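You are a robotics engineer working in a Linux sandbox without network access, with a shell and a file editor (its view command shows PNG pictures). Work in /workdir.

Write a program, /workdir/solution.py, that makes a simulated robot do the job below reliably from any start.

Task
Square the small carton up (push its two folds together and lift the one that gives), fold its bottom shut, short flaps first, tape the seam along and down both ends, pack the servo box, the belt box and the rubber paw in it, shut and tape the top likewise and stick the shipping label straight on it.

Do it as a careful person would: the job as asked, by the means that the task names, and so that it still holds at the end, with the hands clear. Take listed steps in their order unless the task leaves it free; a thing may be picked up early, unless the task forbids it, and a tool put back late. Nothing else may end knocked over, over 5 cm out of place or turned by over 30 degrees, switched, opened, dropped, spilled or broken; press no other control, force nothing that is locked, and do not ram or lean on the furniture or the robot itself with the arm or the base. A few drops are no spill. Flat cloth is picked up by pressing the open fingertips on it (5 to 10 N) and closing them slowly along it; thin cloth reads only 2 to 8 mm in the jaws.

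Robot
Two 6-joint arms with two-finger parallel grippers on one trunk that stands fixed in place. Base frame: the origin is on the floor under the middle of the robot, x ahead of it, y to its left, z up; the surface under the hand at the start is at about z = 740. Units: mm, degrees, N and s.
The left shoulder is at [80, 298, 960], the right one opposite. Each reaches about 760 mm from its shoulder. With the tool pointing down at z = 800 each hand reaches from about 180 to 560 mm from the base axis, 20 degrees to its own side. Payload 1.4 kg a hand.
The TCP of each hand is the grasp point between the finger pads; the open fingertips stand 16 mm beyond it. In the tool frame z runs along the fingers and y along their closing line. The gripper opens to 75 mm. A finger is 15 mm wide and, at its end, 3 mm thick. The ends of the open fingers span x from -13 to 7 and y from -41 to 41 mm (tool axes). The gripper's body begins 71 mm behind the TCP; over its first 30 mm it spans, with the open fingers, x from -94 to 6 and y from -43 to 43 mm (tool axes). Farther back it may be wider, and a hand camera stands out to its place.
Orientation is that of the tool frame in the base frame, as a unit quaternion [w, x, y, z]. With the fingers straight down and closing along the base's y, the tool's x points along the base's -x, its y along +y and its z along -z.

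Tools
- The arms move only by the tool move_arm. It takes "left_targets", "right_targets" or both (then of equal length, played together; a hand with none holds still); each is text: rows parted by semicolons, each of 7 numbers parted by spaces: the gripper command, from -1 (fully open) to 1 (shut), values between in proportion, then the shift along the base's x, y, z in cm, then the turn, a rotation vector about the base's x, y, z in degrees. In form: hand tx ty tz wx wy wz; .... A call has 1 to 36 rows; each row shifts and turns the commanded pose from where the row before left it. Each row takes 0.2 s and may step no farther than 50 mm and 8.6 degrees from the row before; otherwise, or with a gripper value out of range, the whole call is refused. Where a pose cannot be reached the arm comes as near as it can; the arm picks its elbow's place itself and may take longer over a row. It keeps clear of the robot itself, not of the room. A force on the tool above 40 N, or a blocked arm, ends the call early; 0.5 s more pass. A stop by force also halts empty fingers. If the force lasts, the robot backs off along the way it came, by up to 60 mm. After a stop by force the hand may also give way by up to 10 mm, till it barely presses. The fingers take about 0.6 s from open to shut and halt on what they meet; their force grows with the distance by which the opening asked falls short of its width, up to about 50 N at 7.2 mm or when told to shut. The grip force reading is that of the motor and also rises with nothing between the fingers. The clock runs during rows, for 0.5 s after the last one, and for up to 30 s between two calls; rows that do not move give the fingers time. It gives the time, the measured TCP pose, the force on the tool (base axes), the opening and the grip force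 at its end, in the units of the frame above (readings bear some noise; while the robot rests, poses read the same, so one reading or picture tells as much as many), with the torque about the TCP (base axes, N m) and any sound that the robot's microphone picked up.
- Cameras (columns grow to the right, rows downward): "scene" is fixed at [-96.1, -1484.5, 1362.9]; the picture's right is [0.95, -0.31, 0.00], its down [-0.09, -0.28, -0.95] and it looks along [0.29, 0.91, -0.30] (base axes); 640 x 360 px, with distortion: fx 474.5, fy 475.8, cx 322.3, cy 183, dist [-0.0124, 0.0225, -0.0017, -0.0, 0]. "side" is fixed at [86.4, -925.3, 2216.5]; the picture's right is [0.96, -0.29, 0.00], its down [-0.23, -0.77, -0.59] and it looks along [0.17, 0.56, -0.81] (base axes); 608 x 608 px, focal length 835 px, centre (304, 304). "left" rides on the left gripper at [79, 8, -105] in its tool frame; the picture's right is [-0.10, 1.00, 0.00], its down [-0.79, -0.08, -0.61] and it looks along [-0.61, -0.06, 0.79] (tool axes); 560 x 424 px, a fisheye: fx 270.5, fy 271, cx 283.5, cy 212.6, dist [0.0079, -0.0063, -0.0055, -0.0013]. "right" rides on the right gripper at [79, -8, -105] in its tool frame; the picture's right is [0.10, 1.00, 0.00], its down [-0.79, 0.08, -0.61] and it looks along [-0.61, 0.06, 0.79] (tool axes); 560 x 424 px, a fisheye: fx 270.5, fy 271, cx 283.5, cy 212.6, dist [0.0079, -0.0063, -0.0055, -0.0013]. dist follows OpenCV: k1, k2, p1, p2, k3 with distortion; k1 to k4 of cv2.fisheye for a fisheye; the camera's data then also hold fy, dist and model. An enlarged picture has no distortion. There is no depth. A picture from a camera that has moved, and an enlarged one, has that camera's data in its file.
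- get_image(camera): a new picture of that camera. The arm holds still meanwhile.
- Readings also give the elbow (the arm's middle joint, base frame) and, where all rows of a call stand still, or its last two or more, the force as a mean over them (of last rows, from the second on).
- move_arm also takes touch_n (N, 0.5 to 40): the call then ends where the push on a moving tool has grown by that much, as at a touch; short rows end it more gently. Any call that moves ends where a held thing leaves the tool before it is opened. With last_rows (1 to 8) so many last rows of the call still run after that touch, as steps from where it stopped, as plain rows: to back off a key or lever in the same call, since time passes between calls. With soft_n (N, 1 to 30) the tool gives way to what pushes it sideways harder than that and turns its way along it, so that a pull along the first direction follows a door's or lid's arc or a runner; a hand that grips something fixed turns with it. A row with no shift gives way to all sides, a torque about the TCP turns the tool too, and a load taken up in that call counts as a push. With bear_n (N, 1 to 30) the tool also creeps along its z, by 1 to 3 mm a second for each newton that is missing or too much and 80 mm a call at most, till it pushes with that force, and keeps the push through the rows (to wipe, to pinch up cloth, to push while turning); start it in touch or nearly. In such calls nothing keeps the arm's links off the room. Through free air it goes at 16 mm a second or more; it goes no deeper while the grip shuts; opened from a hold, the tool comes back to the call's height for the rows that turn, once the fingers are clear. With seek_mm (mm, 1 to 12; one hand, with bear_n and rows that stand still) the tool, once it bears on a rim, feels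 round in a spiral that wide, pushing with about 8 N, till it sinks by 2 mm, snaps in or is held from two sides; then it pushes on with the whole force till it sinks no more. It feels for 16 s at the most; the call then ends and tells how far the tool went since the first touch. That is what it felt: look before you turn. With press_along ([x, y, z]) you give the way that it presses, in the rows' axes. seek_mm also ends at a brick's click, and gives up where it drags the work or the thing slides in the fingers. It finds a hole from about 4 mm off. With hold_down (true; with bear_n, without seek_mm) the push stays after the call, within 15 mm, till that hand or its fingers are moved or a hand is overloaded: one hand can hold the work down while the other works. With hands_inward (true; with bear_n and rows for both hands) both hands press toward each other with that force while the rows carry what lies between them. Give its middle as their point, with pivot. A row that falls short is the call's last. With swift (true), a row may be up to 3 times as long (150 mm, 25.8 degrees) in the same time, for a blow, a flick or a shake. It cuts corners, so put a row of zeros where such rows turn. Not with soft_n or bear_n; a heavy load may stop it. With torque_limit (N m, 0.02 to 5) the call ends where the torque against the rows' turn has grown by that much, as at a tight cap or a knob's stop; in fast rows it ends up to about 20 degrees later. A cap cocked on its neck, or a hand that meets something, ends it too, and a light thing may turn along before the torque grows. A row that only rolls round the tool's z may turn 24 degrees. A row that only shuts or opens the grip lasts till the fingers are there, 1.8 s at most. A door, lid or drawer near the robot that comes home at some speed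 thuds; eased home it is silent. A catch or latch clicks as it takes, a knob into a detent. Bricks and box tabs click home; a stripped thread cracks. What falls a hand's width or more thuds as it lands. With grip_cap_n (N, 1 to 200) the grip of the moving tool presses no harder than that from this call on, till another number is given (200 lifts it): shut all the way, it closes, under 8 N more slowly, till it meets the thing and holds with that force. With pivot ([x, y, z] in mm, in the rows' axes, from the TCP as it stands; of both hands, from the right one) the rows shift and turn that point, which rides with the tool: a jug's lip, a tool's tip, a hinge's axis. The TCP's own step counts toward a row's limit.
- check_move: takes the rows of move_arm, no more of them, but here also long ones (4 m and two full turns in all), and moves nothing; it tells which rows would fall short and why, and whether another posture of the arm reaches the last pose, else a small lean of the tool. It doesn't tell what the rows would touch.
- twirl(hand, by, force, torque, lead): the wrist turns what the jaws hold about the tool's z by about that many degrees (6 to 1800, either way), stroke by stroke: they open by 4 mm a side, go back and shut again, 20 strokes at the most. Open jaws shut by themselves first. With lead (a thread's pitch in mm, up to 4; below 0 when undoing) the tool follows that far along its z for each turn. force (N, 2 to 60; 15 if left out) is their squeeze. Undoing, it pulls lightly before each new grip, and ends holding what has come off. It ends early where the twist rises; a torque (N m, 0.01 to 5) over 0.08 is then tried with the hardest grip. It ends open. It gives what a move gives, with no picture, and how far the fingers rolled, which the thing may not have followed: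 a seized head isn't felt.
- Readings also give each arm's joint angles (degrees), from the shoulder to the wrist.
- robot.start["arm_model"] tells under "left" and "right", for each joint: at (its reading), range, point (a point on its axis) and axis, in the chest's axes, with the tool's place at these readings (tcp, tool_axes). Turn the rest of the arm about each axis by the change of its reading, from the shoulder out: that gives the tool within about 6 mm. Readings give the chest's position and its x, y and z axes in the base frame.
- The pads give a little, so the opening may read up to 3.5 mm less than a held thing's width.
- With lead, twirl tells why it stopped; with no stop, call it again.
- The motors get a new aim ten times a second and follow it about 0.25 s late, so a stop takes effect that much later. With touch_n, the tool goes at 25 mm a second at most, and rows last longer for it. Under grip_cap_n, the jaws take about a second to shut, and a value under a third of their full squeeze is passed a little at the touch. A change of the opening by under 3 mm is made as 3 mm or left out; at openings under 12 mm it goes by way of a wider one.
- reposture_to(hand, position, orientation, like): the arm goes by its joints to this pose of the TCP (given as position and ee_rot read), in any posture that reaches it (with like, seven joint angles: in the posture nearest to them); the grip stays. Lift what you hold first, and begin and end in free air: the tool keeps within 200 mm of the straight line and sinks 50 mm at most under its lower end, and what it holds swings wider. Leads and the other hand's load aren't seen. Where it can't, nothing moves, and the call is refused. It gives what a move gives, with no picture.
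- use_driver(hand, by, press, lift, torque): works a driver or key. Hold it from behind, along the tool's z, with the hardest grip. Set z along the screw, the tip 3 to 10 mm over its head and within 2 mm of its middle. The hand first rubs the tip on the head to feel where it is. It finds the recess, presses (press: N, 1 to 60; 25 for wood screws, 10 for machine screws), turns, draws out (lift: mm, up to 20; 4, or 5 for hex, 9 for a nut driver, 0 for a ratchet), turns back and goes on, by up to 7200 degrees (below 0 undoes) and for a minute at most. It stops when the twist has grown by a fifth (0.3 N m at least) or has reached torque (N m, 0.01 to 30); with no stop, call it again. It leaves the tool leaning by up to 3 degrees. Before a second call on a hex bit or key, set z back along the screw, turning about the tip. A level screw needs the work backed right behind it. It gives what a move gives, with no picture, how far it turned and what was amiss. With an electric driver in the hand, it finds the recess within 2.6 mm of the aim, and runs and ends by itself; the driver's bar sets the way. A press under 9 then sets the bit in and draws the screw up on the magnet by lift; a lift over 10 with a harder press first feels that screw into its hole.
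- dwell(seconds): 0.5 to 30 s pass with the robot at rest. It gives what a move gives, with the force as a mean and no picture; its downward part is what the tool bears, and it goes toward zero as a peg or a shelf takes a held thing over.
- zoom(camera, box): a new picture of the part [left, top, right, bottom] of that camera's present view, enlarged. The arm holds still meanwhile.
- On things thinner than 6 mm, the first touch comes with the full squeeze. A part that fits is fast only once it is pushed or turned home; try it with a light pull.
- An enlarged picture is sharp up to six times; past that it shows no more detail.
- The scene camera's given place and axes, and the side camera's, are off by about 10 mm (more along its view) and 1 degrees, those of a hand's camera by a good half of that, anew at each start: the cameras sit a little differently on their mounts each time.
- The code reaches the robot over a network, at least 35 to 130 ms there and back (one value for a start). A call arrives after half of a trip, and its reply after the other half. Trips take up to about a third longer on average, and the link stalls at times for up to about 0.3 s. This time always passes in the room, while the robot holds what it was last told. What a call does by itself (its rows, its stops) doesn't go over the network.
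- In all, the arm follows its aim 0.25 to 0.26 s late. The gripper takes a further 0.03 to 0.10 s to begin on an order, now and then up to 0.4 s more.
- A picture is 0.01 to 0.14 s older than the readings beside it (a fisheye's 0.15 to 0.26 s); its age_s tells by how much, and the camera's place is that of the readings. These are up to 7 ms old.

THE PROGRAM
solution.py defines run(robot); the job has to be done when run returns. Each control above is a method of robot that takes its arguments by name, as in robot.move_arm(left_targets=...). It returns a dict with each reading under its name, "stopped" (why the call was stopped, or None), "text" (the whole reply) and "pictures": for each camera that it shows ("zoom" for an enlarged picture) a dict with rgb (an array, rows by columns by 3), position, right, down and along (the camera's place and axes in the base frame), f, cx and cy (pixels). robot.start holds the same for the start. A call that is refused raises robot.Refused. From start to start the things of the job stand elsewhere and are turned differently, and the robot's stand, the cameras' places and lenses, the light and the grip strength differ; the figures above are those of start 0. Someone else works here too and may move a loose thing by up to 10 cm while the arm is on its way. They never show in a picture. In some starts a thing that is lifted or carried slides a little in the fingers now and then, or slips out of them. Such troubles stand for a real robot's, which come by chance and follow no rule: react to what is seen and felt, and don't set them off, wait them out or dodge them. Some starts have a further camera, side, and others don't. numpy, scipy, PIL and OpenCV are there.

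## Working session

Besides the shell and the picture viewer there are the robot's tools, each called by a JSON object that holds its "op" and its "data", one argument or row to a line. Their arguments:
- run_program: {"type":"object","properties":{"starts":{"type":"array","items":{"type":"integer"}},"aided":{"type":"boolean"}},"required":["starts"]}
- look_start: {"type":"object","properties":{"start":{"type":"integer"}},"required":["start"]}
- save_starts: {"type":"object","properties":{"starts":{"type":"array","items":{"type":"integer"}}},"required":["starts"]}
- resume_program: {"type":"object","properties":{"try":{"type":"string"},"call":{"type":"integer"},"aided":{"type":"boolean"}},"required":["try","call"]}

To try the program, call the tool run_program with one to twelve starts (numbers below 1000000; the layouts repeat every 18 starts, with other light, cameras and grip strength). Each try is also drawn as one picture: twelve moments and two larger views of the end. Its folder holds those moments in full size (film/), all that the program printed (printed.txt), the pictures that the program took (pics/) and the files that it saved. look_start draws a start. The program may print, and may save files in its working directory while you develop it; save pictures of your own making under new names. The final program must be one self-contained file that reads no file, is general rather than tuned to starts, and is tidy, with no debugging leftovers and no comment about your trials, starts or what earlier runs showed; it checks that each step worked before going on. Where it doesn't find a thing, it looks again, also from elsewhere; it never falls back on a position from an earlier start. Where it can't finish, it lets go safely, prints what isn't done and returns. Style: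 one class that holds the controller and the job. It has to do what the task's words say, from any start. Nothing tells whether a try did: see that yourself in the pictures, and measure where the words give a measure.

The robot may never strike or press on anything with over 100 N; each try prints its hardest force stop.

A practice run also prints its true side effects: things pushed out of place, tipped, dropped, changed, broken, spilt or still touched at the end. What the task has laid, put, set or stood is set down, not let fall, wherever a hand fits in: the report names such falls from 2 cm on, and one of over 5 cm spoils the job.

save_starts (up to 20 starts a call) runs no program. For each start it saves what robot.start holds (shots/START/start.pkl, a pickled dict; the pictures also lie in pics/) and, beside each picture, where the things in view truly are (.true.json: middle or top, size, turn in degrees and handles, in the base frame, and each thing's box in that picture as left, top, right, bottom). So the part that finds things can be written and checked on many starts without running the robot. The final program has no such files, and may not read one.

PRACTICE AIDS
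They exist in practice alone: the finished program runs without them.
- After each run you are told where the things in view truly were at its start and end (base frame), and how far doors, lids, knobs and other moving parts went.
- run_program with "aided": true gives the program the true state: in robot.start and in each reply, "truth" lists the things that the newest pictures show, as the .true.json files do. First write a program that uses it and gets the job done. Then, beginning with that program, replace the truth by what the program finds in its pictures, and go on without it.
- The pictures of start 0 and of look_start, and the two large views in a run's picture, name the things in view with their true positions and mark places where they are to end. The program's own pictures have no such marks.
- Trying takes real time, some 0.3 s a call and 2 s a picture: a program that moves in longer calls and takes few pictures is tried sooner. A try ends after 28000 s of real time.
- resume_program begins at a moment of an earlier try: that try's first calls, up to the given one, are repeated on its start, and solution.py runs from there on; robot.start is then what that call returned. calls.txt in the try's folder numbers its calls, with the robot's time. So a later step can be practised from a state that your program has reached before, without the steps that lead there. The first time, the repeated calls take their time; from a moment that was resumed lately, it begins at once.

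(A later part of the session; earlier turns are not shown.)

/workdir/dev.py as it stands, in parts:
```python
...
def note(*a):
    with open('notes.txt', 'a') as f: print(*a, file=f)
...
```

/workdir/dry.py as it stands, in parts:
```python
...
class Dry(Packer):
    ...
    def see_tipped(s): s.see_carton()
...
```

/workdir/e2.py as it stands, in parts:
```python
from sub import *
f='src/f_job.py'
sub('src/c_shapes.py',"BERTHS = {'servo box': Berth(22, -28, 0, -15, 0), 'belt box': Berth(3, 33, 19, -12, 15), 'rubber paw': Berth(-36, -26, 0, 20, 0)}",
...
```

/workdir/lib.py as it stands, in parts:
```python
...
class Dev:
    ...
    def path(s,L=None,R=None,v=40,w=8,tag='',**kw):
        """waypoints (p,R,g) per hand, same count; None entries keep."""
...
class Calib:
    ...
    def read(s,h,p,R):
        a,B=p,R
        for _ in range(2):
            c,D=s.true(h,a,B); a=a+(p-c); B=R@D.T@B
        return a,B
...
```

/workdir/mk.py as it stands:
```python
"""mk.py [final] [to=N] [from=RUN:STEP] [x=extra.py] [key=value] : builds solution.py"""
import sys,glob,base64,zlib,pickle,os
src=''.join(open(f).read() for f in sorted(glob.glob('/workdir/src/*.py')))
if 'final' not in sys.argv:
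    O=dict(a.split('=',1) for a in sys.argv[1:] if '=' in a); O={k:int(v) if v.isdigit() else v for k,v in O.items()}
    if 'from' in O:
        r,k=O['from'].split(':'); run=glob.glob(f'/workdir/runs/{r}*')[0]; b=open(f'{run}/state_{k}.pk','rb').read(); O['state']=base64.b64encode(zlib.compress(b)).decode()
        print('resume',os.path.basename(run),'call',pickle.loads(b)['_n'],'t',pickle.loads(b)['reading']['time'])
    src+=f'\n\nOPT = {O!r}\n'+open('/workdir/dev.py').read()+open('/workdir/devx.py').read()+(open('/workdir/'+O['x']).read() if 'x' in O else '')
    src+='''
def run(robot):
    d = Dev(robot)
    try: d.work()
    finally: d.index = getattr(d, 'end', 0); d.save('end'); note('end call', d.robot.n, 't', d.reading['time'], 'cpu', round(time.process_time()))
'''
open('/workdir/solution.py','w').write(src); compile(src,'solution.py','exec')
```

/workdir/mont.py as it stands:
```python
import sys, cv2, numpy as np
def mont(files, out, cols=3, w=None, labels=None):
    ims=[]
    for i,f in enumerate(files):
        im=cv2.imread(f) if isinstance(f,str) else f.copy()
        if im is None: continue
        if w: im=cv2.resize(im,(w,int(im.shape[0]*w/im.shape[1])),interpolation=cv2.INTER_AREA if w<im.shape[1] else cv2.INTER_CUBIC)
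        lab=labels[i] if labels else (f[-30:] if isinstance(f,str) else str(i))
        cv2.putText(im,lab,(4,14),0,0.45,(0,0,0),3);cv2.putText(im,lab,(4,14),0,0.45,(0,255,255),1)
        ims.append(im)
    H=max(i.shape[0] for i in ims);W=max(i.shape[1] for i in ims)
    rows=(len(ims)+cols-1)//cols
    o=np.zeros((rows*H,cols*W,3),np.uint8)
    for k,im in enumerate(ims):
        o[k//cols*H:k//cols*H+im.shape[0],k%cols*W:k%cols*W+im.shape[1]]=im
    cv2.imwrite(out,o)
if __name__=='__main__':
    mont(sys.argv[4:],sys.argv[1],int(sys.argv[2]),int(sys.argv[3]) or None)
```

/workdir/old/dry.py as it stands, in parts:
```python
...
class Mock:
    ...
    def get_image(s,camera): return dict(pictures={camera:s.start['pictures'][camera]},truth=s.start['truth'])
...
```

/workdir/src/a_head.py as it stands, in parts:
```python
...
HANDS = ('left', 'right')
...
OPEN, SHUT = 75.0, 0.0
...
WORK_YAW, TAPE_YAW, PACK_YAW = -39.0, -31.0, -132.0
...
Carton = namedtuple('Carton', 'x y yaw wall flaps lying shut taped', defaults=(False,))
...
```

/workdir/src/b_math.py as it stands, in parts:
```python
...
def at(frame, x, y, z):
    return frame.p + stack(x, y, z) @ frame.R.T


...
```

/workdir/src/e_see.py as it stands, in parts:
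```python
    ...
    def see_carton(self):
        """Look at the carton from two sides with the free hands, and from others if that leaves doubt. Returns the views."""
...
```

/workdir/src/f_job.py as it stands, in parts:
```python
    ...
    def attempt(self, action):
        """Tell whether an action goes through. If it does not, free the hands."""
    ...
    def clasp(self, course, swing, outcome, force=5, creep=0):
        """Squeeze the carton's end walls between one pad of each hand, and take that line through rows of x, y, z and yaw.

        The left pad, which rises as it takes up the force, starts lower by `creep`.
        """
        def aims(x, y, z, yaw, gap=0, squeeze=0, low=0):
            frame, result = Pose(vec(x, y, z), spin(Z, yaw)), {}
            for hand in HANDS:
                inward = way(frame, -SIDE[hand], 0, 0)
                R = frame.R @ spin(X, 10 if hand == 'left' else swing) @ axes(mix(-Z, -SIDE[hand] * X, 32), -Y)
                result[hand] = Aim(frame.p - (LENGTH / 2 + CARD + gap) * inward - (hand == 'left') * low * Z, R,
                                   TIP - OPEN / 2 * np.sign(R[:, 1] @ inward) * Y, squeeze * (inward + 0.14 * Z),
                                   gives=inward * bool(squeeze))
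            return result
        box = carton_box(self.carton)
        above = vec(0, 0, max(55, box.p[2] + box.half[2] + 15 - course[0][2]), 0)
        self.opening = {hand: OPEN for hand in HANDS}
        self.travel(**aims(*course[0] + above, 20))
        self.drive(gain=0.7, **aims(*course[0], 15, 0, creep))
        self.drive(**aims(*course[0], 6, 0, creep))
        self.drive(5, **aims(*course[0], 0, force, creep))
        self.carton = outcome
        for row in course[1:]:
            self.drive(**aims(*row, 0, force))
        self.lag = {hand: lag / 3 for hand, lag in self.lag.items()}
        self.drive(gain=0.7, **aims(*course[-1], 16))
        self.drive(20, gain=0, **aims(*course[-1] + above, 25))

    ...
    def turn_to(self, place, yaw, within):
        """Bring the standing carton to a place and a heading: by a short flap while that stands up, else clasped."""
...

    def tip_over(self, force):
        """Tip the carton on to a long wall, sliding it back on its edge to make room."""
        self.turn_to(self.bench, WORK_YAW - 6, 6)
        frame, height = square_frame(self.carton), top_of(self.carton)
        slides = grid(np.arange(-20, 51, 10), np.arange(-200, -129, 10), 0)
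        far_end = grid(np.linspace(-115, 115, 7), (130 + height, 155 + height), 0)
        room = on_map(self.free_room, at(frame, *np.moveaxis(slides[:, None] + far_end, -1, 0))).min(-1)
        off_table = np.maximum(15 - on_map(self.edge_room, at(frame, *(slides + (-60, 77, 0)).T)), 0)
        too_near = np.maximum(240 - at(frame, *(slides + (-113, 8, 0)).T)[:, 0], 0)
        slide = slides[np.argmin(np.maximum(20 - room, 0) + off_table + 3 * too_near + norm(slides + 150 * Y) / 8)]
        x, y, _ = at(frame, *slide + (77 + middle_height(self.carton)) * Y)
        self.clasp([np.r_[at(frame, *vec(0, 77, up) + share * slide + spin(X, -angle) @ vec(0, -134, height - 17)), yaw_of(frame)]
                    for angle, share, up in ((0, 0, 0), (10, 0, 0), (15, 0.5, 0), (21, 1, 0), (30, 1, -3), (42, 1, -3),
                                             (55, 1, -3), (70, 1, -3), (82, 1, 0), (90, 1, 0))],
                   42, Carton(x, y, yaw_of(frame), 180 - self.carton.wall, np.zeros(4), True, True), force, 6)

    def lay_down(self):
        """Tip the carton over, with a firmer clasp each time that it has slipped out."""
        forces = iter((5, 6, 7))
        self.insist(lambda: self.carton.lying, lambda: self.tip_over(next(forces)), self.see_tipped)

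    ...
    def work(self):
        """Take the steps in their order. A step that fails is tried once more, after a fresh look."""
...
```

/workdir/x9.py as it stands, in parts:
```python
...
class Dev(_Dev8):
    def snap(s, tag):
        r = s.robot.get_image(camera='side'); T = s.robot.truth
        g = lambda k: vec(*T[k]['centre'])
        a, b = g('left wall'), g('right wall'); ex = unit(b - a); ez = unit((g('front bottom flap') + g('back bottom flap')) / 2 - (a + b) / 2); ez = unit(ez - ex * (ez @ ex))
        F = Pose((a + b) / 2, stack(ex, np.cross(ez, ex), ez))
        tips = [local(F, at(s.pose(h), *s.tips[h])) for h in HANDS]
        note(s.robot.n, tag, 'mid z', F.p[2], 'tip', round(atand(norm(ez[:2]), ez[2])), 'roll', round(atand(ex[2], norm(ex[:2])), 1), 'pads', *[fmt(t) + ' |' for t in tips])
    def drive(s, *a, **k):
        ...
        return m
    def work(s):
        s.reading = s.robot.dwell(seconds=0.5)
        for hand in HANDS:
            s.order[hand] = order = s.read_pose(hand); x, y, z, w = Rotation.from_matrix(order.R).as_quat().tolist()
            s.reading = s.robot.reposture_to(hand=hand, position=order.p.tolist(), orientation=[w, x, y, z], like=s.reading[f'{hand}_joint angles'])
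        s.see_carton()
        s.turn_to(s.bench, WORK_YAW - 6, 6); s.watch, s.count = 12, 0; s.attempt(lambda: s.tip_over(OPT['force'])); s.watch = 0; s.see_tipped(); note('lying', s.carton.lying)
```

```bash
cd /workdir; cat > m99.py <<'E'
import glob,sys,os,cv2
from mont import mont
d=glob.glob(f'runs/{sys.argv[1]}*')[0]
ps=sorted(glob.glob(d+'/pics/*.png'),key=lambda p:(int(os.path.basename(p).split('_')[0]),p))
num=lambda p:int(os.path.basename(p).split('_')[0])
if len(sys.argv)<3: print(' '.join(os.path.basename(p)[:-4].replace('_left','L').replace('_right','R') for p in ps[44:]))
else:
    F=[p for p in ps if int(sys.argv[2])<=num(p)<=int(sys.argv[3])]
    mont(F,sys.argv[4],4,400,[os.path.basename(p) for p in F])
E
python3 m99.py 104_start156; python3 m99.py 104_start162; for s in 154 155 157 158 159 160 161 163 164 165; do echo $s $(ls runs/104_start$s/pics/*.png | wc -l); done
```

```text
272L 273R 293L 294R 313L 314R 327R 329R 331R 343R 397R 400L 401R 404L 406R 423L 424R 444L 445R 449L 450R 465L 466R 487L 488R 491L 492R 508L 509R 530L 531R 534L 535R 548L 549R 561L 562R 575L 576R 589L 590R 602L 603R 608R 611L 612R 624L 625R 637L 638R 654L 655R 669L 670R 686L 687R
272L 273R 293L 294R 313L 314R 325R 327R 329R 340R 393R 397L 398R 400L 402R 419L 420R 442L 443R 459L 460R 480L 481R 497L 498R 518L 519R 523R 527L 528R 544L 545R 566L 567R 580L 581R 594L 595R 597L 600L 605L 622L 627L 628R 631L 635L 652L 655L 656R 660L 665L 685L 688L 689R 702L 703R 731L 732R 751L 752R 777L 778R 793L 794R 813L 814R 833L 834R 844R 846R 848R 860R 911R 915L 916R 918L 920R 922L 938L 939R 944L 978L 979R 981L 983R 995R
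154 117
155 132
157 115
158 117
159 115
160 123
161 117
163 121
164 117
165 117
```

```bash
cd /workdir && python3 m99.py 104_start156 423 562 v/a.png; python3 m99.py 104_start162 419 567 v/b.png
```

```text
(no output)
```

View /workdir/v/a.png

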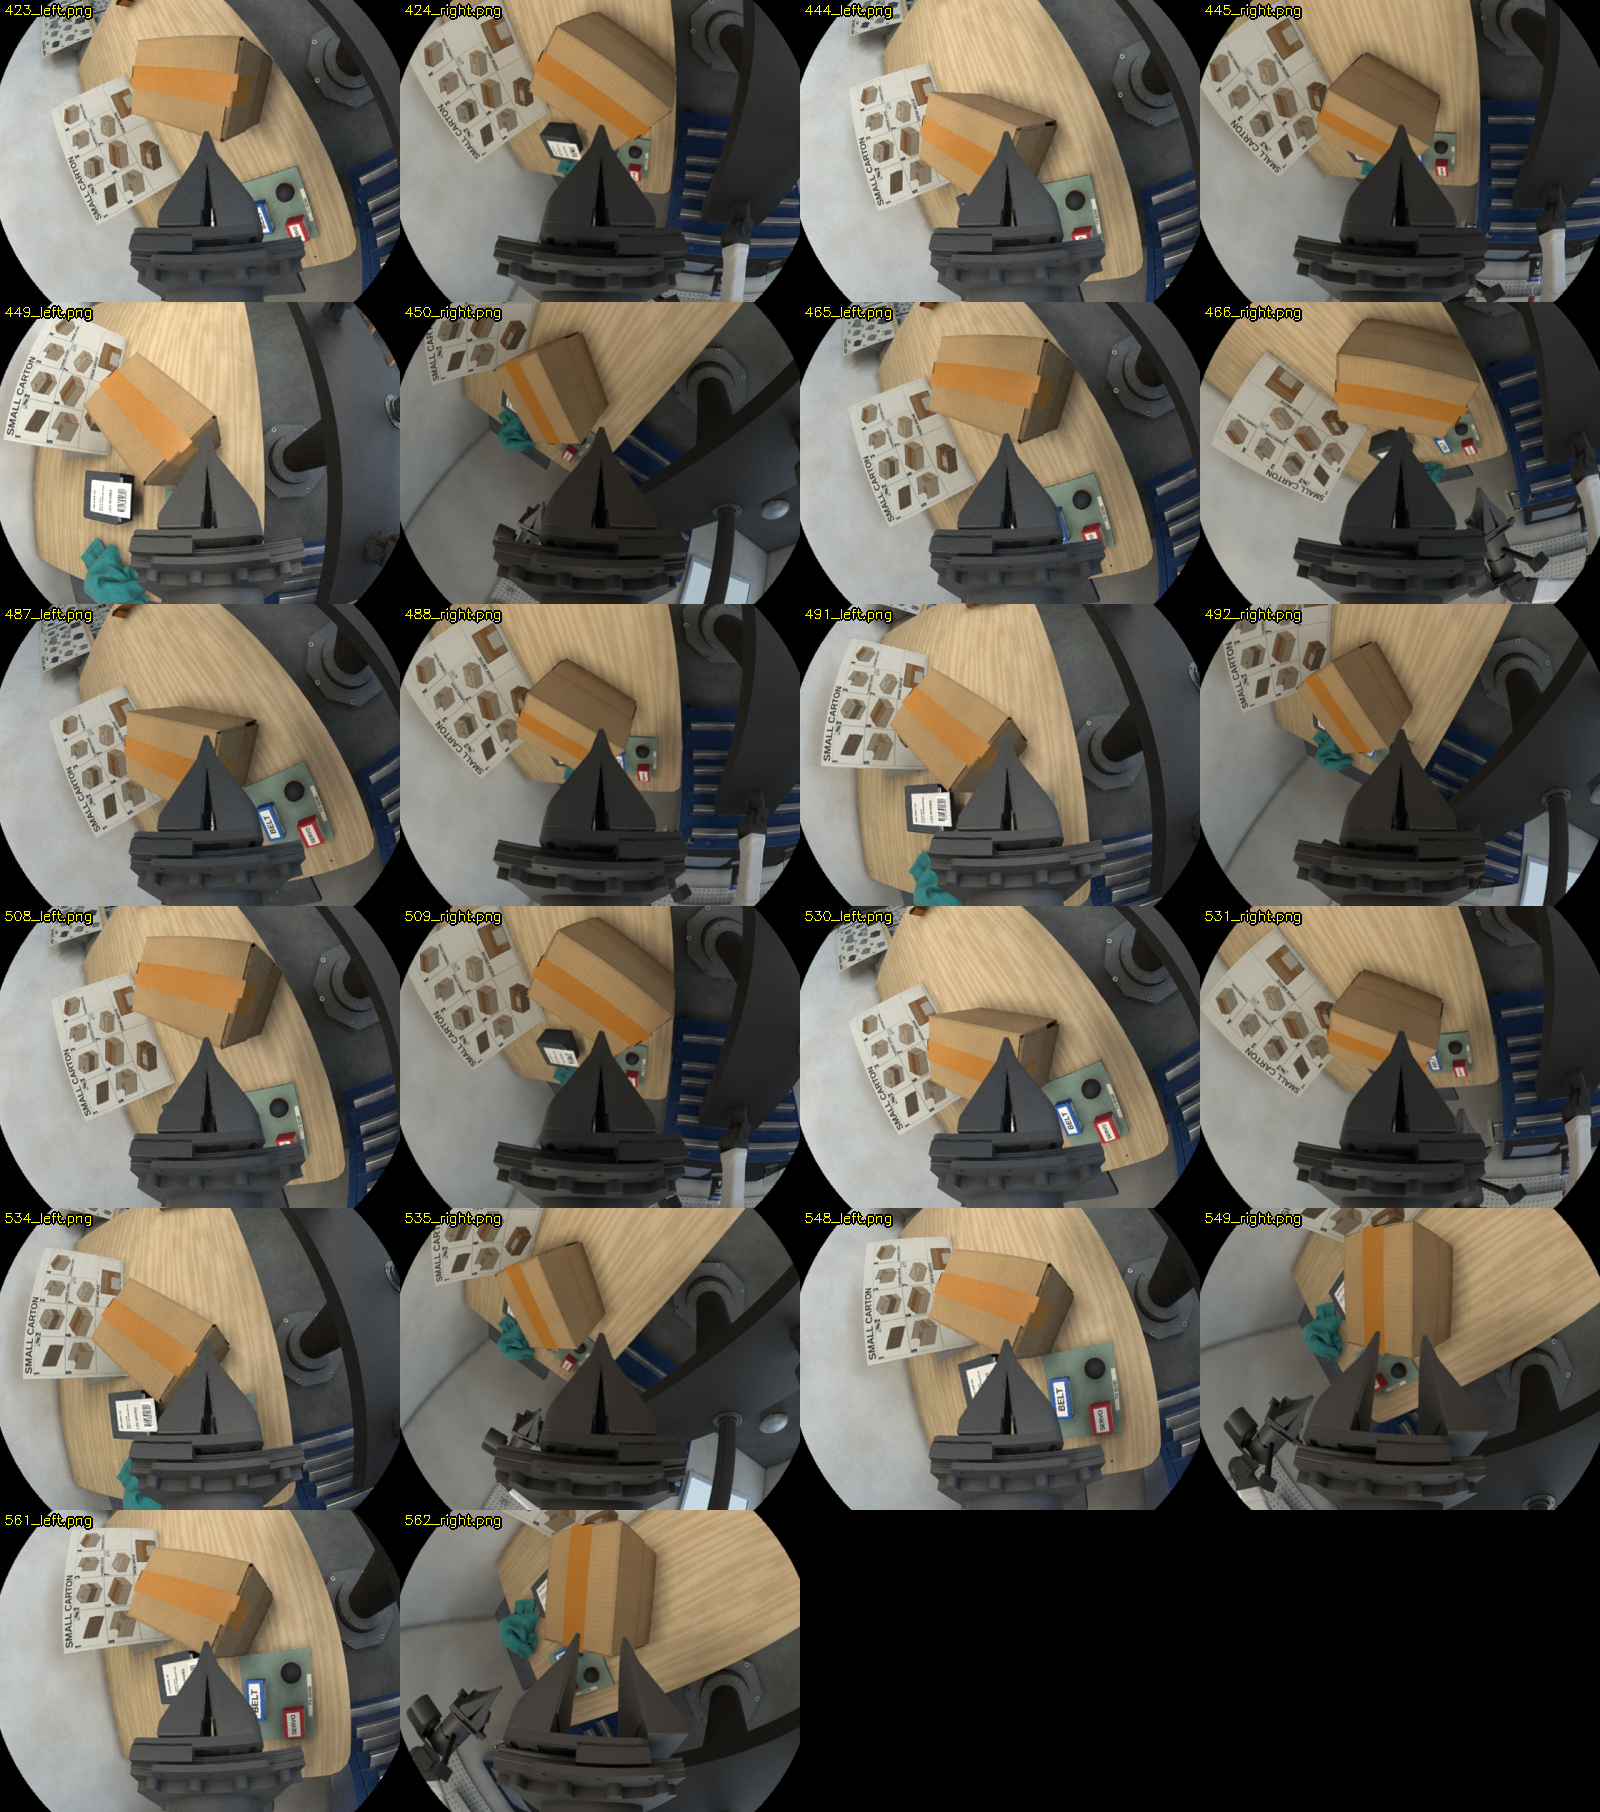

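View /workdir/v/b.png

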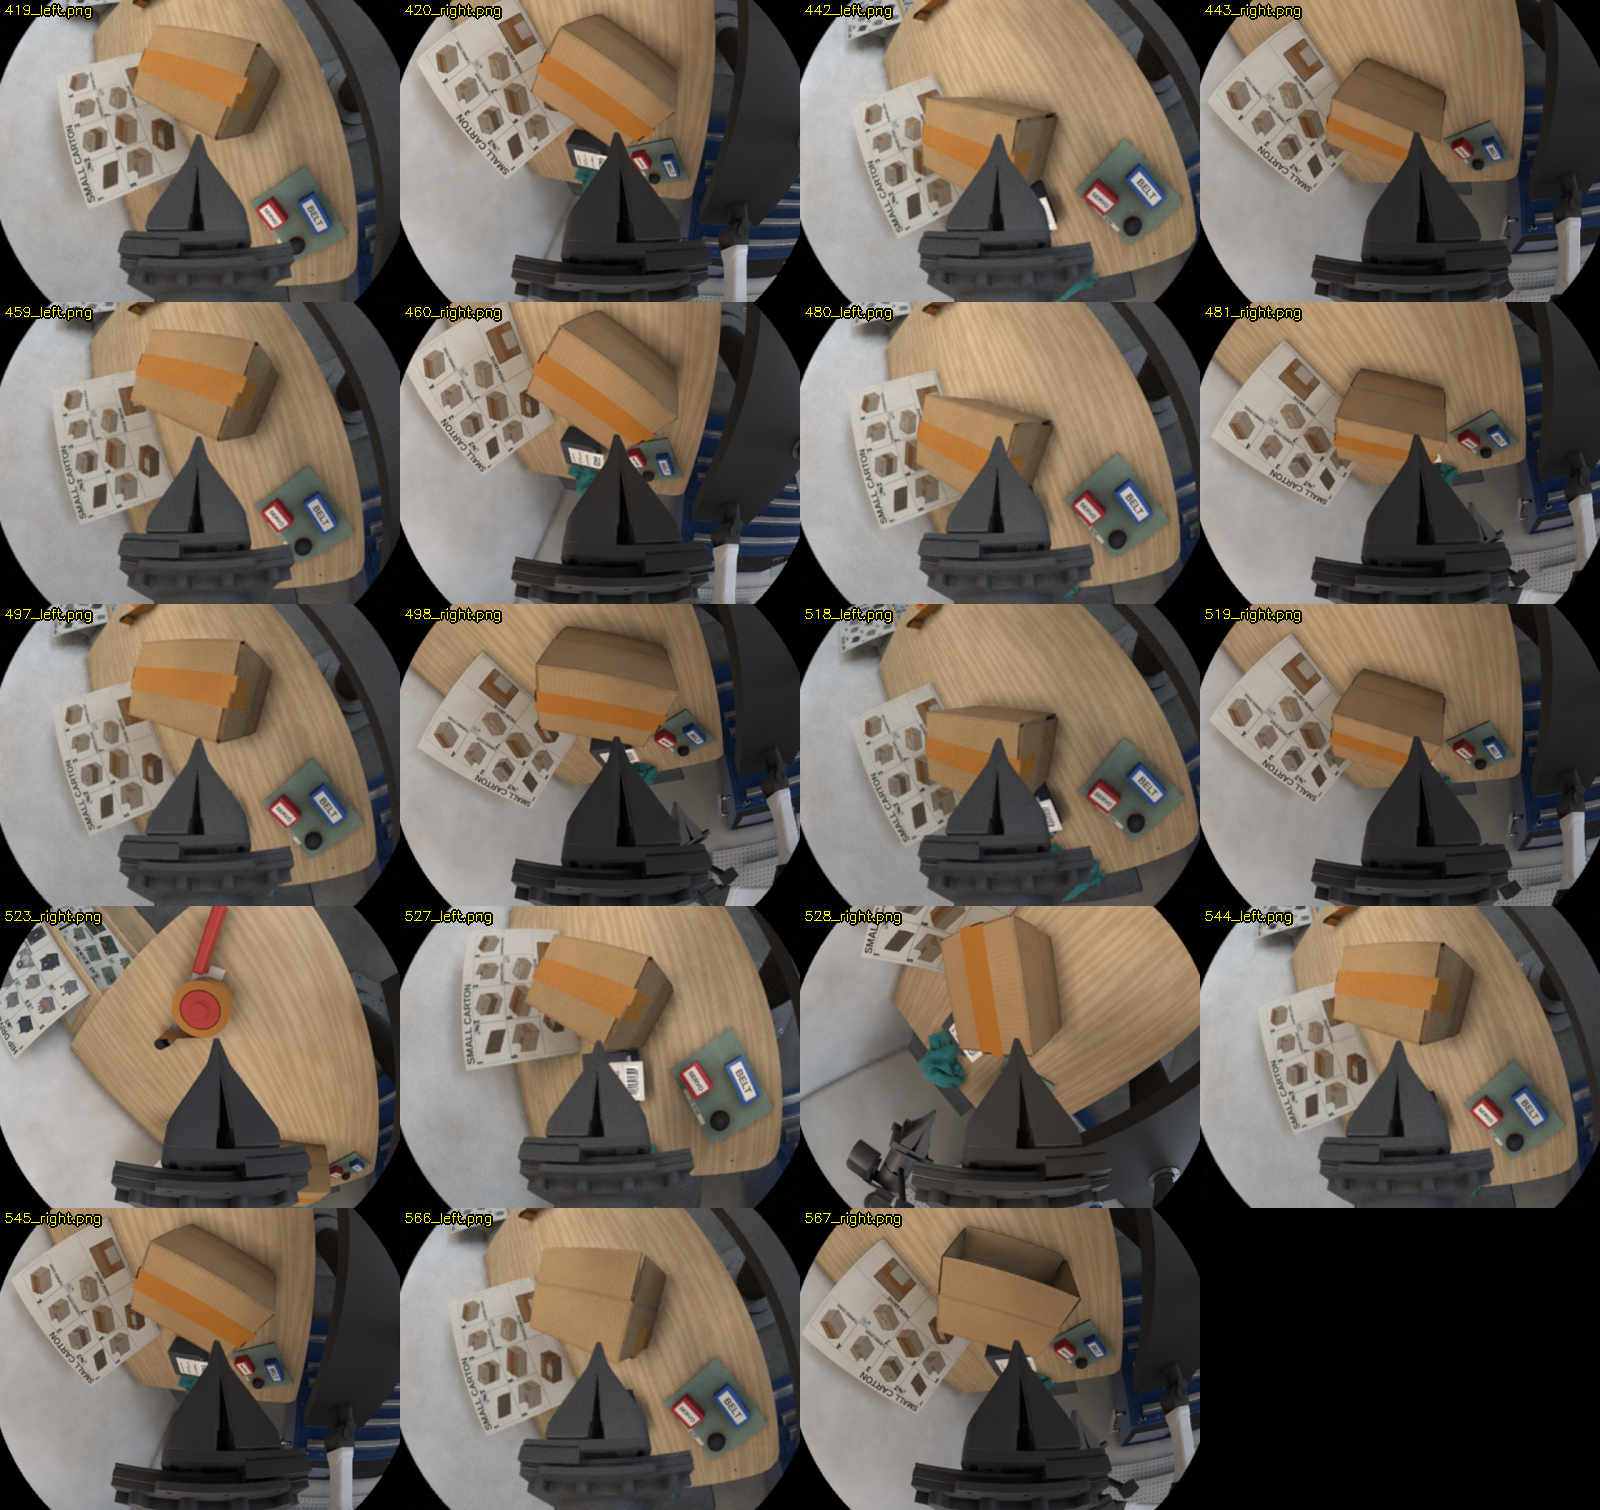

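```bash
cd /workdir && sed -n 60,143p src/e_see.py; sed -n 340,420p runs/104_start162/calls.txt | awk '{printf "%s %s %s | ", $1,$2,substr($4,1,4)}'; echo; echo;  sed -n 340,420p runs/104_start156/calls.txt | awk '{printf "%s %s %s | ", $1,$2,substr($4,1,4)}'
```

```text
        self.free_room = distances(1 - things) - distances(things)

    def find_leaflet(self, points):
        """The leaflet that leans behind the work, as a box: the plane on which most of the raised features lie."""
        points = points[(points[:, 2] > TABLE + 35) & (points[:, 2] < TABLE + 280) & (np.abs(points[:, 0] - 750) < 250)]
        turns = grid(np.arange(-40, 41), np.arange(25, 48))
        normals = mix(-heading(turns[:, 0]), Z, turns[:, 1])
        depths = np.sort(normals @ points.T, axis=1)
        counts = np.array([np.searchsorted(row, row + 6) - np.arange(len(row)) for row in depths])
        best, first = np.unravel_index(counts.argmax(), counts.shape)
        R = axes(normals[best], Y)
        on_it = (points @ R)[np.abs(points @ normals[best] - depths[best, first] - 3) < 4]
        low, high = np.percentile(on_it[:, 0], (3, 97))
        return Box(R @ vec((low + high) / 2, np.median(on_it[:, 1]), np.median(on_it[:, 2]) - 50), R,
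                   vec((high - low) / 2 + 70, 230, 50))

    def scan_flaps(self, views, shape, numbers, expected):
        """Try each flap at every angle. One that is covered, or that the views say little about, stays as expected."""
        maps = blurred_edges(views, 1.5)

        def evidence(guess):
            score, count = edge_score(views, maps, shape, guess)
            return count * (score(guess[None])[0] - 0.13) - np.minimum(np.abs(guess[4:] - expected) / 6, 3).sum()
        for flap in LONG + SHORT:
            if flap in SHORT and numbers[-2:].min() > 75:
                break
            angles = np.arange(-70 if flap in LONG else -25, 111, 5)
            tries = np.tile(numbers, (1 + len(angles), 1))
            tries[1:, 4 + flap] = angles
            numbers = max(tries, key=evidence)
        return numbers

    def fit_parts(self, views, carton):
        """The carton as it fits best near a guess, and its score, which is low if any one view disagrees."""
        shape, guess = carton_shape(carton), carton_numbers(carton)
        for _ in range(3):
            found, score = self.fine_fit(views, shape, guess, leeway(carton))
            guess = found if carton.lying or carton.taped else self.scan_flaps(views, shape, found, carton.flaps)
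            if np.abs(guess - found).max() < 8:
                break
        each = [edge_score([view], blurred_edges([view], 1), shape, found) for view in views]
        return (Carton(*found[:4], found[4:], *carton[5:]),
                min([score] + [1.5 * own(found[None])[0] for own, count in each if count > 60]))

    def search_carton(self, views, brown, carton, reach):
        """The carton at the best of several likely places, about `reach` around a guess."""
        shape, guess, spread = carton_shape(carton), carton_numbers(carton), leeway(carton) * (np.arange(8) < 4)
        edges, colour = edge_score(views, blurred_edges(views, 4), shape, guess)[0], colour_score(views, brown, shape, guess)
        tries = guess + self.random.normal(size=(reach // 4, 500, 8)) * spread * np.r_[np.full(3, reach / 12), np.full(5, 1.8)]
        scores = np.concatenate([edges(batch) * np.maximum(colour(batch), 0) ** 2 for batch in tries])
        seeds = distinct(np.concatenate(tries)[np.argsort(-scores)[:200]], (20, 20, 9, 9))
        fits = [self.fine_fit(views, shape, seed, spread) for seed in seeds[:2 + reach // 12]]
        return Carton(*max(fits, key=lambda fit: fit[1])[0][:4], *carton[4:])

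    def fit_carton(self, views, search=True):
        """Fit the carton to views: as expected, around that, far around, and as last seen. Returns the score."""
        brown = self.colours(views, looks_brown)
        for view, image in zip(views, brown):
            view.edges = {0: np.array(edge_maps(view)) * cv2.dilate(np.float32(image > 0), np.ones((7, 7)))}
        found, score = self.fit_parts(views, self.carton)
        for guess, reach, enough in ((self.carton, 20, 0.33), (self.carton, 60, 0.25), (self.last_seen or self.carton, 60, 0.23)):
            if search and score < enough:
                other = self.search_carton(views, brown, guess, reach)
                if norm((carton_numbers(other) - carton_numbers(found))[:4]) > 5:
                    other, other_score = self.fit_parts(views, other)
                    found, score = (other, other_score) if other_score > (1 + reach / 500) * score else (found, score)
        if score > SURE:
            self.carton = self.last_seen = found
        return score

    def see_carton(self):
        """Look at the carton from two sides with the free hands, and from others if that leaves doubt. Returns the views."""
        box = carton_box(self.carton)
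        target = at(box, 0, 0, 0.4 * box.half[2])
        for swing, distance in ((0, 380), (30, 420), (-25, 440), (10, 400)):
            if self.busy['left']:
                views = [self.look('right', target, bearing + swing / 2, 52, distance) for bearing in (-140, -88)]
            else:
                for hand in HANDS:
                    self.face(hand, target, SIDE[hand] * (swing - 132), 55, distance)
                views = [self.picture(hand) for hand in HANDS]
            if self.fit_carton(views) > SURE:
                return views
        raise RuntimeError('the carton is not to be seen')
340 736.3 move | 341 737.6 move | 342 738.4 move | 343 742.2 move | 344 744.6 move | 345 746.6 move | 346 749.0 move | 347 751.4 move | 348 752.2 repo | 349 752.3 get_ | 350 758.9 move | 351 763.9 move | 352 764.0 get_ | 353 764.1 get_ | 354 768.9 move | 355 768.9 get_ | 356 773.5 move | 357 773.5 get_ | 358 778.4 move | 359 786.2 move | 360 788.8 move | 361 790.4 move | 362 791.2 move | 363 793.8 move | 364 794.6 move | 365 795.6 move | 366 796.5 move | 367 797.4 move | 368 798.1 move | 369 799.7 move | 370 800.9 move | 371 804.1 move | 372 809.5 move | 373 809.6 get_ | 374 809.7 get_ | 375 814.5 move | 376 818.3 move | 377 821.7 move | 378 823.5 move | 379 824.3 move | 380 827.1 move | 381 828.5 move | 382 830.1 move | 383 831.7 move | 384 832.9 move | 385 834.3 move | 386 835.9 move | 387 837.5 move | 388 838.9 move | 389 840.2 move | 390 841.8 move | 391 843.0 move | 392 845.6 move | 393 846.4 repo | 394 851.8 move | 395 851.9 get_ | 396 852.0 get_ | 397 862.3 move | 398 867.3 move | 399 868.9 move | 400 869.7 move | 401 872.3 move | 402 873.1 move | 403 874.7 move | 404 876.2 move | 405 877.6 move | 406 878.4 move | 407 880.0 move | 408 881.2 move | 409 884.4 move |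 410 889.6 move | 411 889.7 get_ | 412 889.8 get_ | 413 894.2 move | 414 898.0 move | 415 901.4 move | 416 903.2 move | 417 904.3 move | 418 907.2 move | 419 908.6 move | 420 910.2 move | 

340 732.4 move | 341 734.5 move | 342 742.6 move | 343 745.0 move | 344 746.4 move | 345 747.1 move | 346 747.9 move | 347 752.1 move | 348 754.3 move | 349 755.5 move | 350 757.8 move | 351 760.4 move | 352 761.2 repo | 353 761.3 get_ | 354 767.9 move | 355 773.1 move | 356 773.2 get_ | 357 773.2 get_ | 358 778.1 move | 359 778.2 get_ | 360 782.7 move | 361 782.7 get_ | 362 788.0 move | 363 795.8 move | 364 798.0 move | 365 799.6 move | 366 800.6 move | 367 803.2 move | 368 803.9 move | 369 805.0 move | 370 806.0 move | 371 806.9 move | 372 807.7 move | 373 809.3 move | 374 810.5 move | 375 813.5 move | 376 818.7 move | 377 818.7 get_ | 378 818.8 get_ | 379 824.5 move | 380 827.9 move | 381 831.2 move | 382 833.0 move | 383 833.8 move | 384 836.4 move | 385 837.8 move | 386 839.5 move | 387 841.1 move | 388 842.4 move | 389 843.8 move | 390 845.4 move | 391 847.1 move | 392 848.6 move | 393 850.1 move | 394 851.6 move | 395 852.8 move | 396 855.2 move | 397 860.2 move | 398 860.3 get_ | 399 860.4 get_ | 400 870.9 move | 401 873.7 move | 402 873.8 get_ | 403 873.9 get_ | 404 885.6 move | 405 891.2 move | 406 892.9 move | 407 893.8 move | 408 896.3 move | 409 897.1 move | 410 898.7 move | 411 900.4 move | 412 901.8 move | 413 902.5 move | 414 904.2 move | 415 905.5 move | 416 908.7 move | 417 913.3 move | 418 913.4 get_ | 419 913.5 get_ | 420 918.8 move | 
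```

```bash
cd /workdir && python3 - <<'E'
s=open('x9.py').read()
j=open('src/f_job.py').read()
m=j[j.index('    def tip_over'):j.index('    def lay_down')]
a=m.index('for angle, share, up in'); b=m.index('],\n                   42')
m=m[:a]+'for angle, share, up in zip((0,10,15,21,30,42,55,70,82,90),(0,0,.5,1,1,1,1,1,1,1),ups)'+m[b:]
m=m.replace('def tip_over(self, force)','def tip_over(self, force, creep, ups)').replace('force, 6)','force, creep)')
s=s.replace('    def work(s):',m+'    def work(s):')
s=s[:s.index('        s.see_carton()\n        s.turn_to')]+'''        s.carton = s.last_seen = Carton(*s.bench, WORK_YAW - 6, 88, np.full(4, 90.0), False, False, True); s.opening = {h: SHUT for h in HANDS}; s.see_carton()
        for t in eval(OPT['trials']):
            if s.carton.lying: break
            s.turn_to(s.bench, WORK_YAW - 6, 6); note('TRIAL', t); s.watch, s.count = 12, 0; s.attempt(lambda: s.tip_over(*t)); s.watch = 0; s.see_tipped(); note('lying', s.carton.lying)
'''
s=s.replace("r = s.robot.get_image(camera='side'); T = s.robot.truth","r = [s.robot.get_image(camera=c) for c in ('left', 'scene')]; T = s.robot.truth")
s=s.replace("        note(s.robot.n, tag, 'mid z'","        foot = [round(at(F, x, 78, -124)[2] - 740) for x in (-110, 110)]\n        note(s.robot.n, tag, 'foot', foot, 'mid z'")
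open('x10.py','w').write(s)
E
cat x10.py | tail -30 | cut -c1-200; python3 mk.py to=0 shots=0
```

```text
    def drive(s, *a, **k):
        m = super().drive(*a, **k)
        if getattr(s, 'watch', 0) and sys._getframe(1).f_code.co_name == 'clasp':
            s.tips = {h: k[h].tip for h in HANDS}; s.count += 1
            if 3 <= s.count <= s.watch: s.snap(f'  stage {s.count}')
        return m
    def tip_over(self, force, creep, ups):
        """Tip the carton on to a long wall, sliding it back on its edge to make room."""
        self.turn_to(self.bench, WORK_YAW - 6, 6)
        frame, height = square_frame(self.carton), top_of(self.carton)
        slides = grid(np.arange(-20, 51, 10), np.arange(-200, -129, 10), 0)
        far_end = grid(np.linspace(-115, 115, 7), (130 + height, 155 + height), 0)
        room = on_map(self.free_room, at(frame, *np.moveaxis(slides[:, None] + far_end, -1, 0))).min(-1)
        off_table = np.maximum(15 - on_map(self.edge_room, at(frame, *(slides + (-60, 77, 0)).T)), 0)
        too_near = np.maximum(240 - at(frame, *(slides + (-113, 8, 0)).T)[:, 0], 0)
        slide = slides[np.argmin(np.maximum(20 - room, 0) + off_table + 3 * too_near + norm(slides + 150 * Y) / 8)]
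        x, y, _ = at(frame, *slide + (77 + middle_height(self.carton)) * Y)
        self.clasp([np.r_[at(frame, *vec(0, 77, up) + share * slide + spin(X, -angle) @ vec(0, -134, height - 17)), yaw_of(frame)]
                    for angle, share, up in zip((0,10,15,21,30,42,55,70,82,90),(0,0,.5,1,1,1,1,1,1,1),ups)],
                   42, Carton(x, y, yaw_of(frame), 180 - self.carton.wall, np.zeros(4), True, True), force, creep)

    def work(s):
        s.reading = s.robot.dwell(seconds=0.5)
        for hand in HANDS:
            s.order[hand] = order = s.read_pose(hand); x, y, z, w = Rotation.from_matrix(order.R).as_quat().tolist()
            s.reading = s.robot.reposture_to(hand=hand, position=order.p.tolist(), orientation=[w, x, y, z], like=s.reading[f'{hand}_joint angles'])
        s.carton = s.last_seen = Carton(*s.bench, WORK_YAW - 6, 88, np.full(4, 90.0), False, False, True); s.opening = {h: SHUT for h in HANDS}; s.see_carton()
        for t in eval(OPT['trials']):
            if s.carton.lying: break
            s.turn_to(s.bench, WORK_YAW - 6, 6); note('TRIAL', t); s.watch, s.count = 12, 0; s.attempt(lambda: s.tip_over(*t)); s.watch = 0; s.see_tipped(); note('lying', s.carton.lying)
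```

{"op": "run_program", "data": {
  "starts": [156,162],
  "aided": true
}}

```text
start 156: the program ran to its end; ended at 135 s after 46 calls; force stops 0; side effects: none; picture: runs/105_start156/film.png
truly, at the start (base frame, mm): servo box middle [426.0, 325.0, 764.0], turned -92.0 degrees; small carton inside top [462.0, -74.0, 818.0], turned -90.0 degrees; belt box middle [503.0, 267.0, 761.0], turned -97.0 degrees; rubber paw middle [419.0, 222.0, 764.0], turned 85.0 degrees; shipping label middle [645.0, 190.0, 815.0], turned -92.0 degrees; order board middle [459.0, 270.0, 744.0], turned -95.0 degrees; small carton left bottom flap middle [422.0, -39.0, 748.0], turned to 0.0 degrees (shut 90.0, open 0.0); small carton front bottom flap middle [418.0, -74.0, 742.0], turned to 0.0 degrees (shut 90.0, open 0.0); small carton back bottom flap middle [417.0, -224.0, 751.0], turned to 0.0 degrees (shut 90.0, open 0.0); small carton left wall middle [504.0, -39.0, 748.0], turned to 2.0 degrees (shut 90.0, open 0.0); small carton right bottom flap middle [421.0, -259.0, 744.0], turned to -0.0 degrees (shut 90.0, open 0.0); small carton back wall middle [504.0, -224.0, 751.0], turned to 178.0 degrees (shut 90.0, open 0.0); small carton left top flap middle [587.0, -39.0, 748.0], turned to 0.0 degrees (shut 90.0, open 0.0); label feeder middle [671.0, 189.0, 777.0], turned -92.0 degrees; small carton right wall middle [504.0, -259.0, 744.0], turned to 2.0 degrees (shut 90.0, open 0.0); small carton front top flap middle [590.0, -74.0, 742.0], turned to 0.0 degrees (shut 90.0, open 0.0)
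truly, at the end (base frame, mm): servo box middle [426.0, 325.0, 764.0], turned -92.0 degrees; small carton inside top [462.0, -74.0, 818.0], turned -90.0 degrees; belt box middle [503.0, 267.0, 761.0], turned -97.0 degrees; rubber paw middle [419.0, 222.0, 764.0], turned 85.0 degrees; shipping label middle [645.0, 190.0, 815.0], turned -92.0 degrees; small carton left bottom flap middle [422.0, -39.0, 748.0], turned to 0.0 degrees (shut 90.0, open 0.0); small carton left wall middle [504.0, -39.0, 748.0], turned to 2.0 degrees (shut 90.0, open 0.0); small carton front bottom flap middle [418.0, -74.0, 742.0], turned to 0.0 degrees (shut 90.0, open 0.0); small carton back bottom flap middle [417.0, -224.0, 751.0], turned to 0.0 degrees (shut 90.0, open 0.0); small carton right bottom flap middle [421.0, -259.0, 744.0], turned to -0.0 degrees (shut 90.0, open 0.0); small carton back wall middle [504.0, -224.0, 751.0], turned to 178.0 degrees (shut 90.0, open 0.0); small carton left top flap middle [587.0, -39.0, 748.0], turned to 0.0 degrees (shut 90.0, open 0.0); small carton right wall middle [504.0, -259.0, 744.0], turned to 2.0 degrees (shut 90.0, open 0.0); small carton front top flap middle [590.0, -74.0, 742.0], turned to 0.0 degrees (shut 90.0, open 0.0); small carton back top flap middle [590.0, -224.0, 751.0], turned to 0.0 degrees (shut 90.0, open 0.0); small carton right top flap middle [586.0, -259.0, 744.0], turned to -0.0 degrees (shut 90.0, open 0.0)
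truly, parts that move: small carton left bottom flap turns from 90 (shut) to 0 (open) degrees: 0 at the start, 0 to 0 on the way, 0 at the end; small carton front bottom flap turns from 90 (shut) to 0 (open) degrees: 0 at the start, 0 to 0 on the way, 0 at the end; small carton back bottom flap turns from 90 (shut) to 0 (open) degrees: 0 at the start, 0 to 0 on the way, 0 at the end; small carton left wall turns from 90 (shut) to 0 (open) degrees: 2 at the start, 2 to 2 on the way, 2 at the end; small carton right bottom flap turns from 90 (shut) to 0 (open) degrees: -0 at the start, -0 to -0 on the way, -0 at the end; small carton back wall turns from 90 (shut) to 0 (open) degrees: 178 at the start, 178 to 178 on the way, 178 at the end; small carton left top flap turns from 90 (shut) to 0 (open) degrees: 0 at the start, 0 to 0 on the way, 0 at the end; small carton right wall turns from 90 (shut) to 0 (open) degrees: 2 at the start, 2 to 2 on the way, 2 at the end
The carton is packed, taped and labelled.

start 162: the program ran to its end; ended at 134 s after 46 calls; force stops 0; side effects: none; picture: runs/105_start162/film.png
truly, at the start (base frame, mm): small carton middle [419.0, -71.0, 742.0], turned -84.0 degrees; servo box middle [389.0, 236.0, 764.0], turned 114.0 degrees; small carton inside top [377.0, -75.0, 818.0], turned -84.0 degrees; belt box middle [294.0, 255.0, 761.0], turned 109.0 degrees; rubber paw middle [350.0, 333.0, 764.0], turned -69.0 degrees; shipping label middle [541.0, 209.0, 815.0], turned -98.0 degrees; small carton left bottom flap middle [334.0, -45.0, 748.0], turned to 0.0 degrees (shut 90.0, open 0.0); small carton front bottom flap middle [333.0, -80.0, 742.0], turned to 0.0 degrees (shut 90.0, open 0.0);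 small carton left wall middle [416.0, -36.0, 748.0], turned to 2.0 degrees (shut 90.0, open 0.0); order board middle [335.0, 271.0, 744.0], turned 111.0 degrees; small carton back bottom flap middle [348.0, -229.0, 751.0], turned to 0.0 degrees (shut 90.0, open 0.0); small carton left top flap middle [498.0, -28.0, 748.0], turned to 0.0 degrees (shut 90.0, open 0.0); small carton right bottom flap middle [356.0, -264.0, 744.0], turned to -0.0 degrees (shut 90.0, open 0.0); small carton back wall middle [434.0, -221.0, 751.0], turned to 178.0 degrees (shut 90.0, open 0.0); small carton front top flap middle [505.0, -63.0, 742.0], turned to 0.0 degrees (shut 90.0, open 0.0); label feeder middle [567.0, 205.0, 777.0], turned -98.0 degrees
truly, at the end (base frame, mm): small carton middle [419.0, -71.0, 742.0], turned -84.0 degrees; servo box middle [389.0, 236.0, 764.0], turned 114.0 degrees; small carton inside top [377.0, -75.0, 818.0], turned -84.0 degrees; belt box middle [294.0, 255.0, 761.0], turned 109.0 degrees; rubber paw middle [350.0, 333.0, 764.0], turned -69.0 degrees; shipping label middle [541.0, 209.0, 815.0], turned -98.0 degrees; small carton left bottom flap middle [334.0, -45.0, 748.0], turned to 0.0 degrees (shut 90.0, open 0.0); small carton left wall middle [416.0, -36.0, 748.0], turned to 2.0 degrees (shut 90.0, open 0.0); small carton back bottom flap middle [348.0, -229.0, 751.0], turned to 0.0 degrees (shut 90.0, open 0.0); small carton right bottom flap middle [356.0, -264.0, 744.0], turned to -0.0 degrees (shut 90.0, open 0.0); small carton front bottom flap middle [333.0, -80.0, 742.0], turned to 0.0 degrees (shut 90.0, open 0.0); small carton back wall middle [434.0, -221.0, 751.0], turned to 178.0 degrees (shut 90.0, open 0.0); small carton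 right wall middle [438.0, -256.0, 744.0], turned to 2.0 degrees (shut 90.0, open 0.0); small carton left top flap middle [498.0, -28.0, 748.0], turned to 0.0 degrees (shut 90.0, open 0.0); small carton front top flap middle [505.0, -63.0, 742.0], turned to 0.0 degrees (shut 90.0, open 0.0); small carton back top flap middle [520.0, -212.0, 751.0], turned to 0.0 degrees (shut 90.0, open 0.0)
truly, parts that move: small carton left bottom flap turns from 90 (shut) to 0 (open) degrees: 0 at the start, 0 to 0 on the way, 0 at the end; small carton front bottom flap turns from 90 (shut) to 0 (open) degrees: 0 at the start, 0 to 0 on the way, 0 at the end; small carton left wall turns from 90 (shut) to 0 (open) degrees: 2 at the start, 2 to 2 on the way, 2 at the end; small carton back bottom flap turns from 90 (shut) to 0 (open) degrees: 0 at the start, 0 to 0 on the way, 0 at the end; small carton left top flap turns from 90 (shut) to 0 (open) degrees: 0 at the start, 0 to 0 on the way, 0 at the end; small carton right bottom flap turns from 90 (shut) to 0 (open) degrees: -0 at the start, -0 to -0 on the way, -0 at the end; small carton back wall turns from 90 (shut) to 0 (open) degrees: 178 at the start, 178 to 178 on the way, 178 at the end; small carton front top flap turns from 90 (shut) to 0 (open) degrees: 0 at the start, 0 to 0 on the way, 0 at the end
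The carton is packed, taped and labelled.
```

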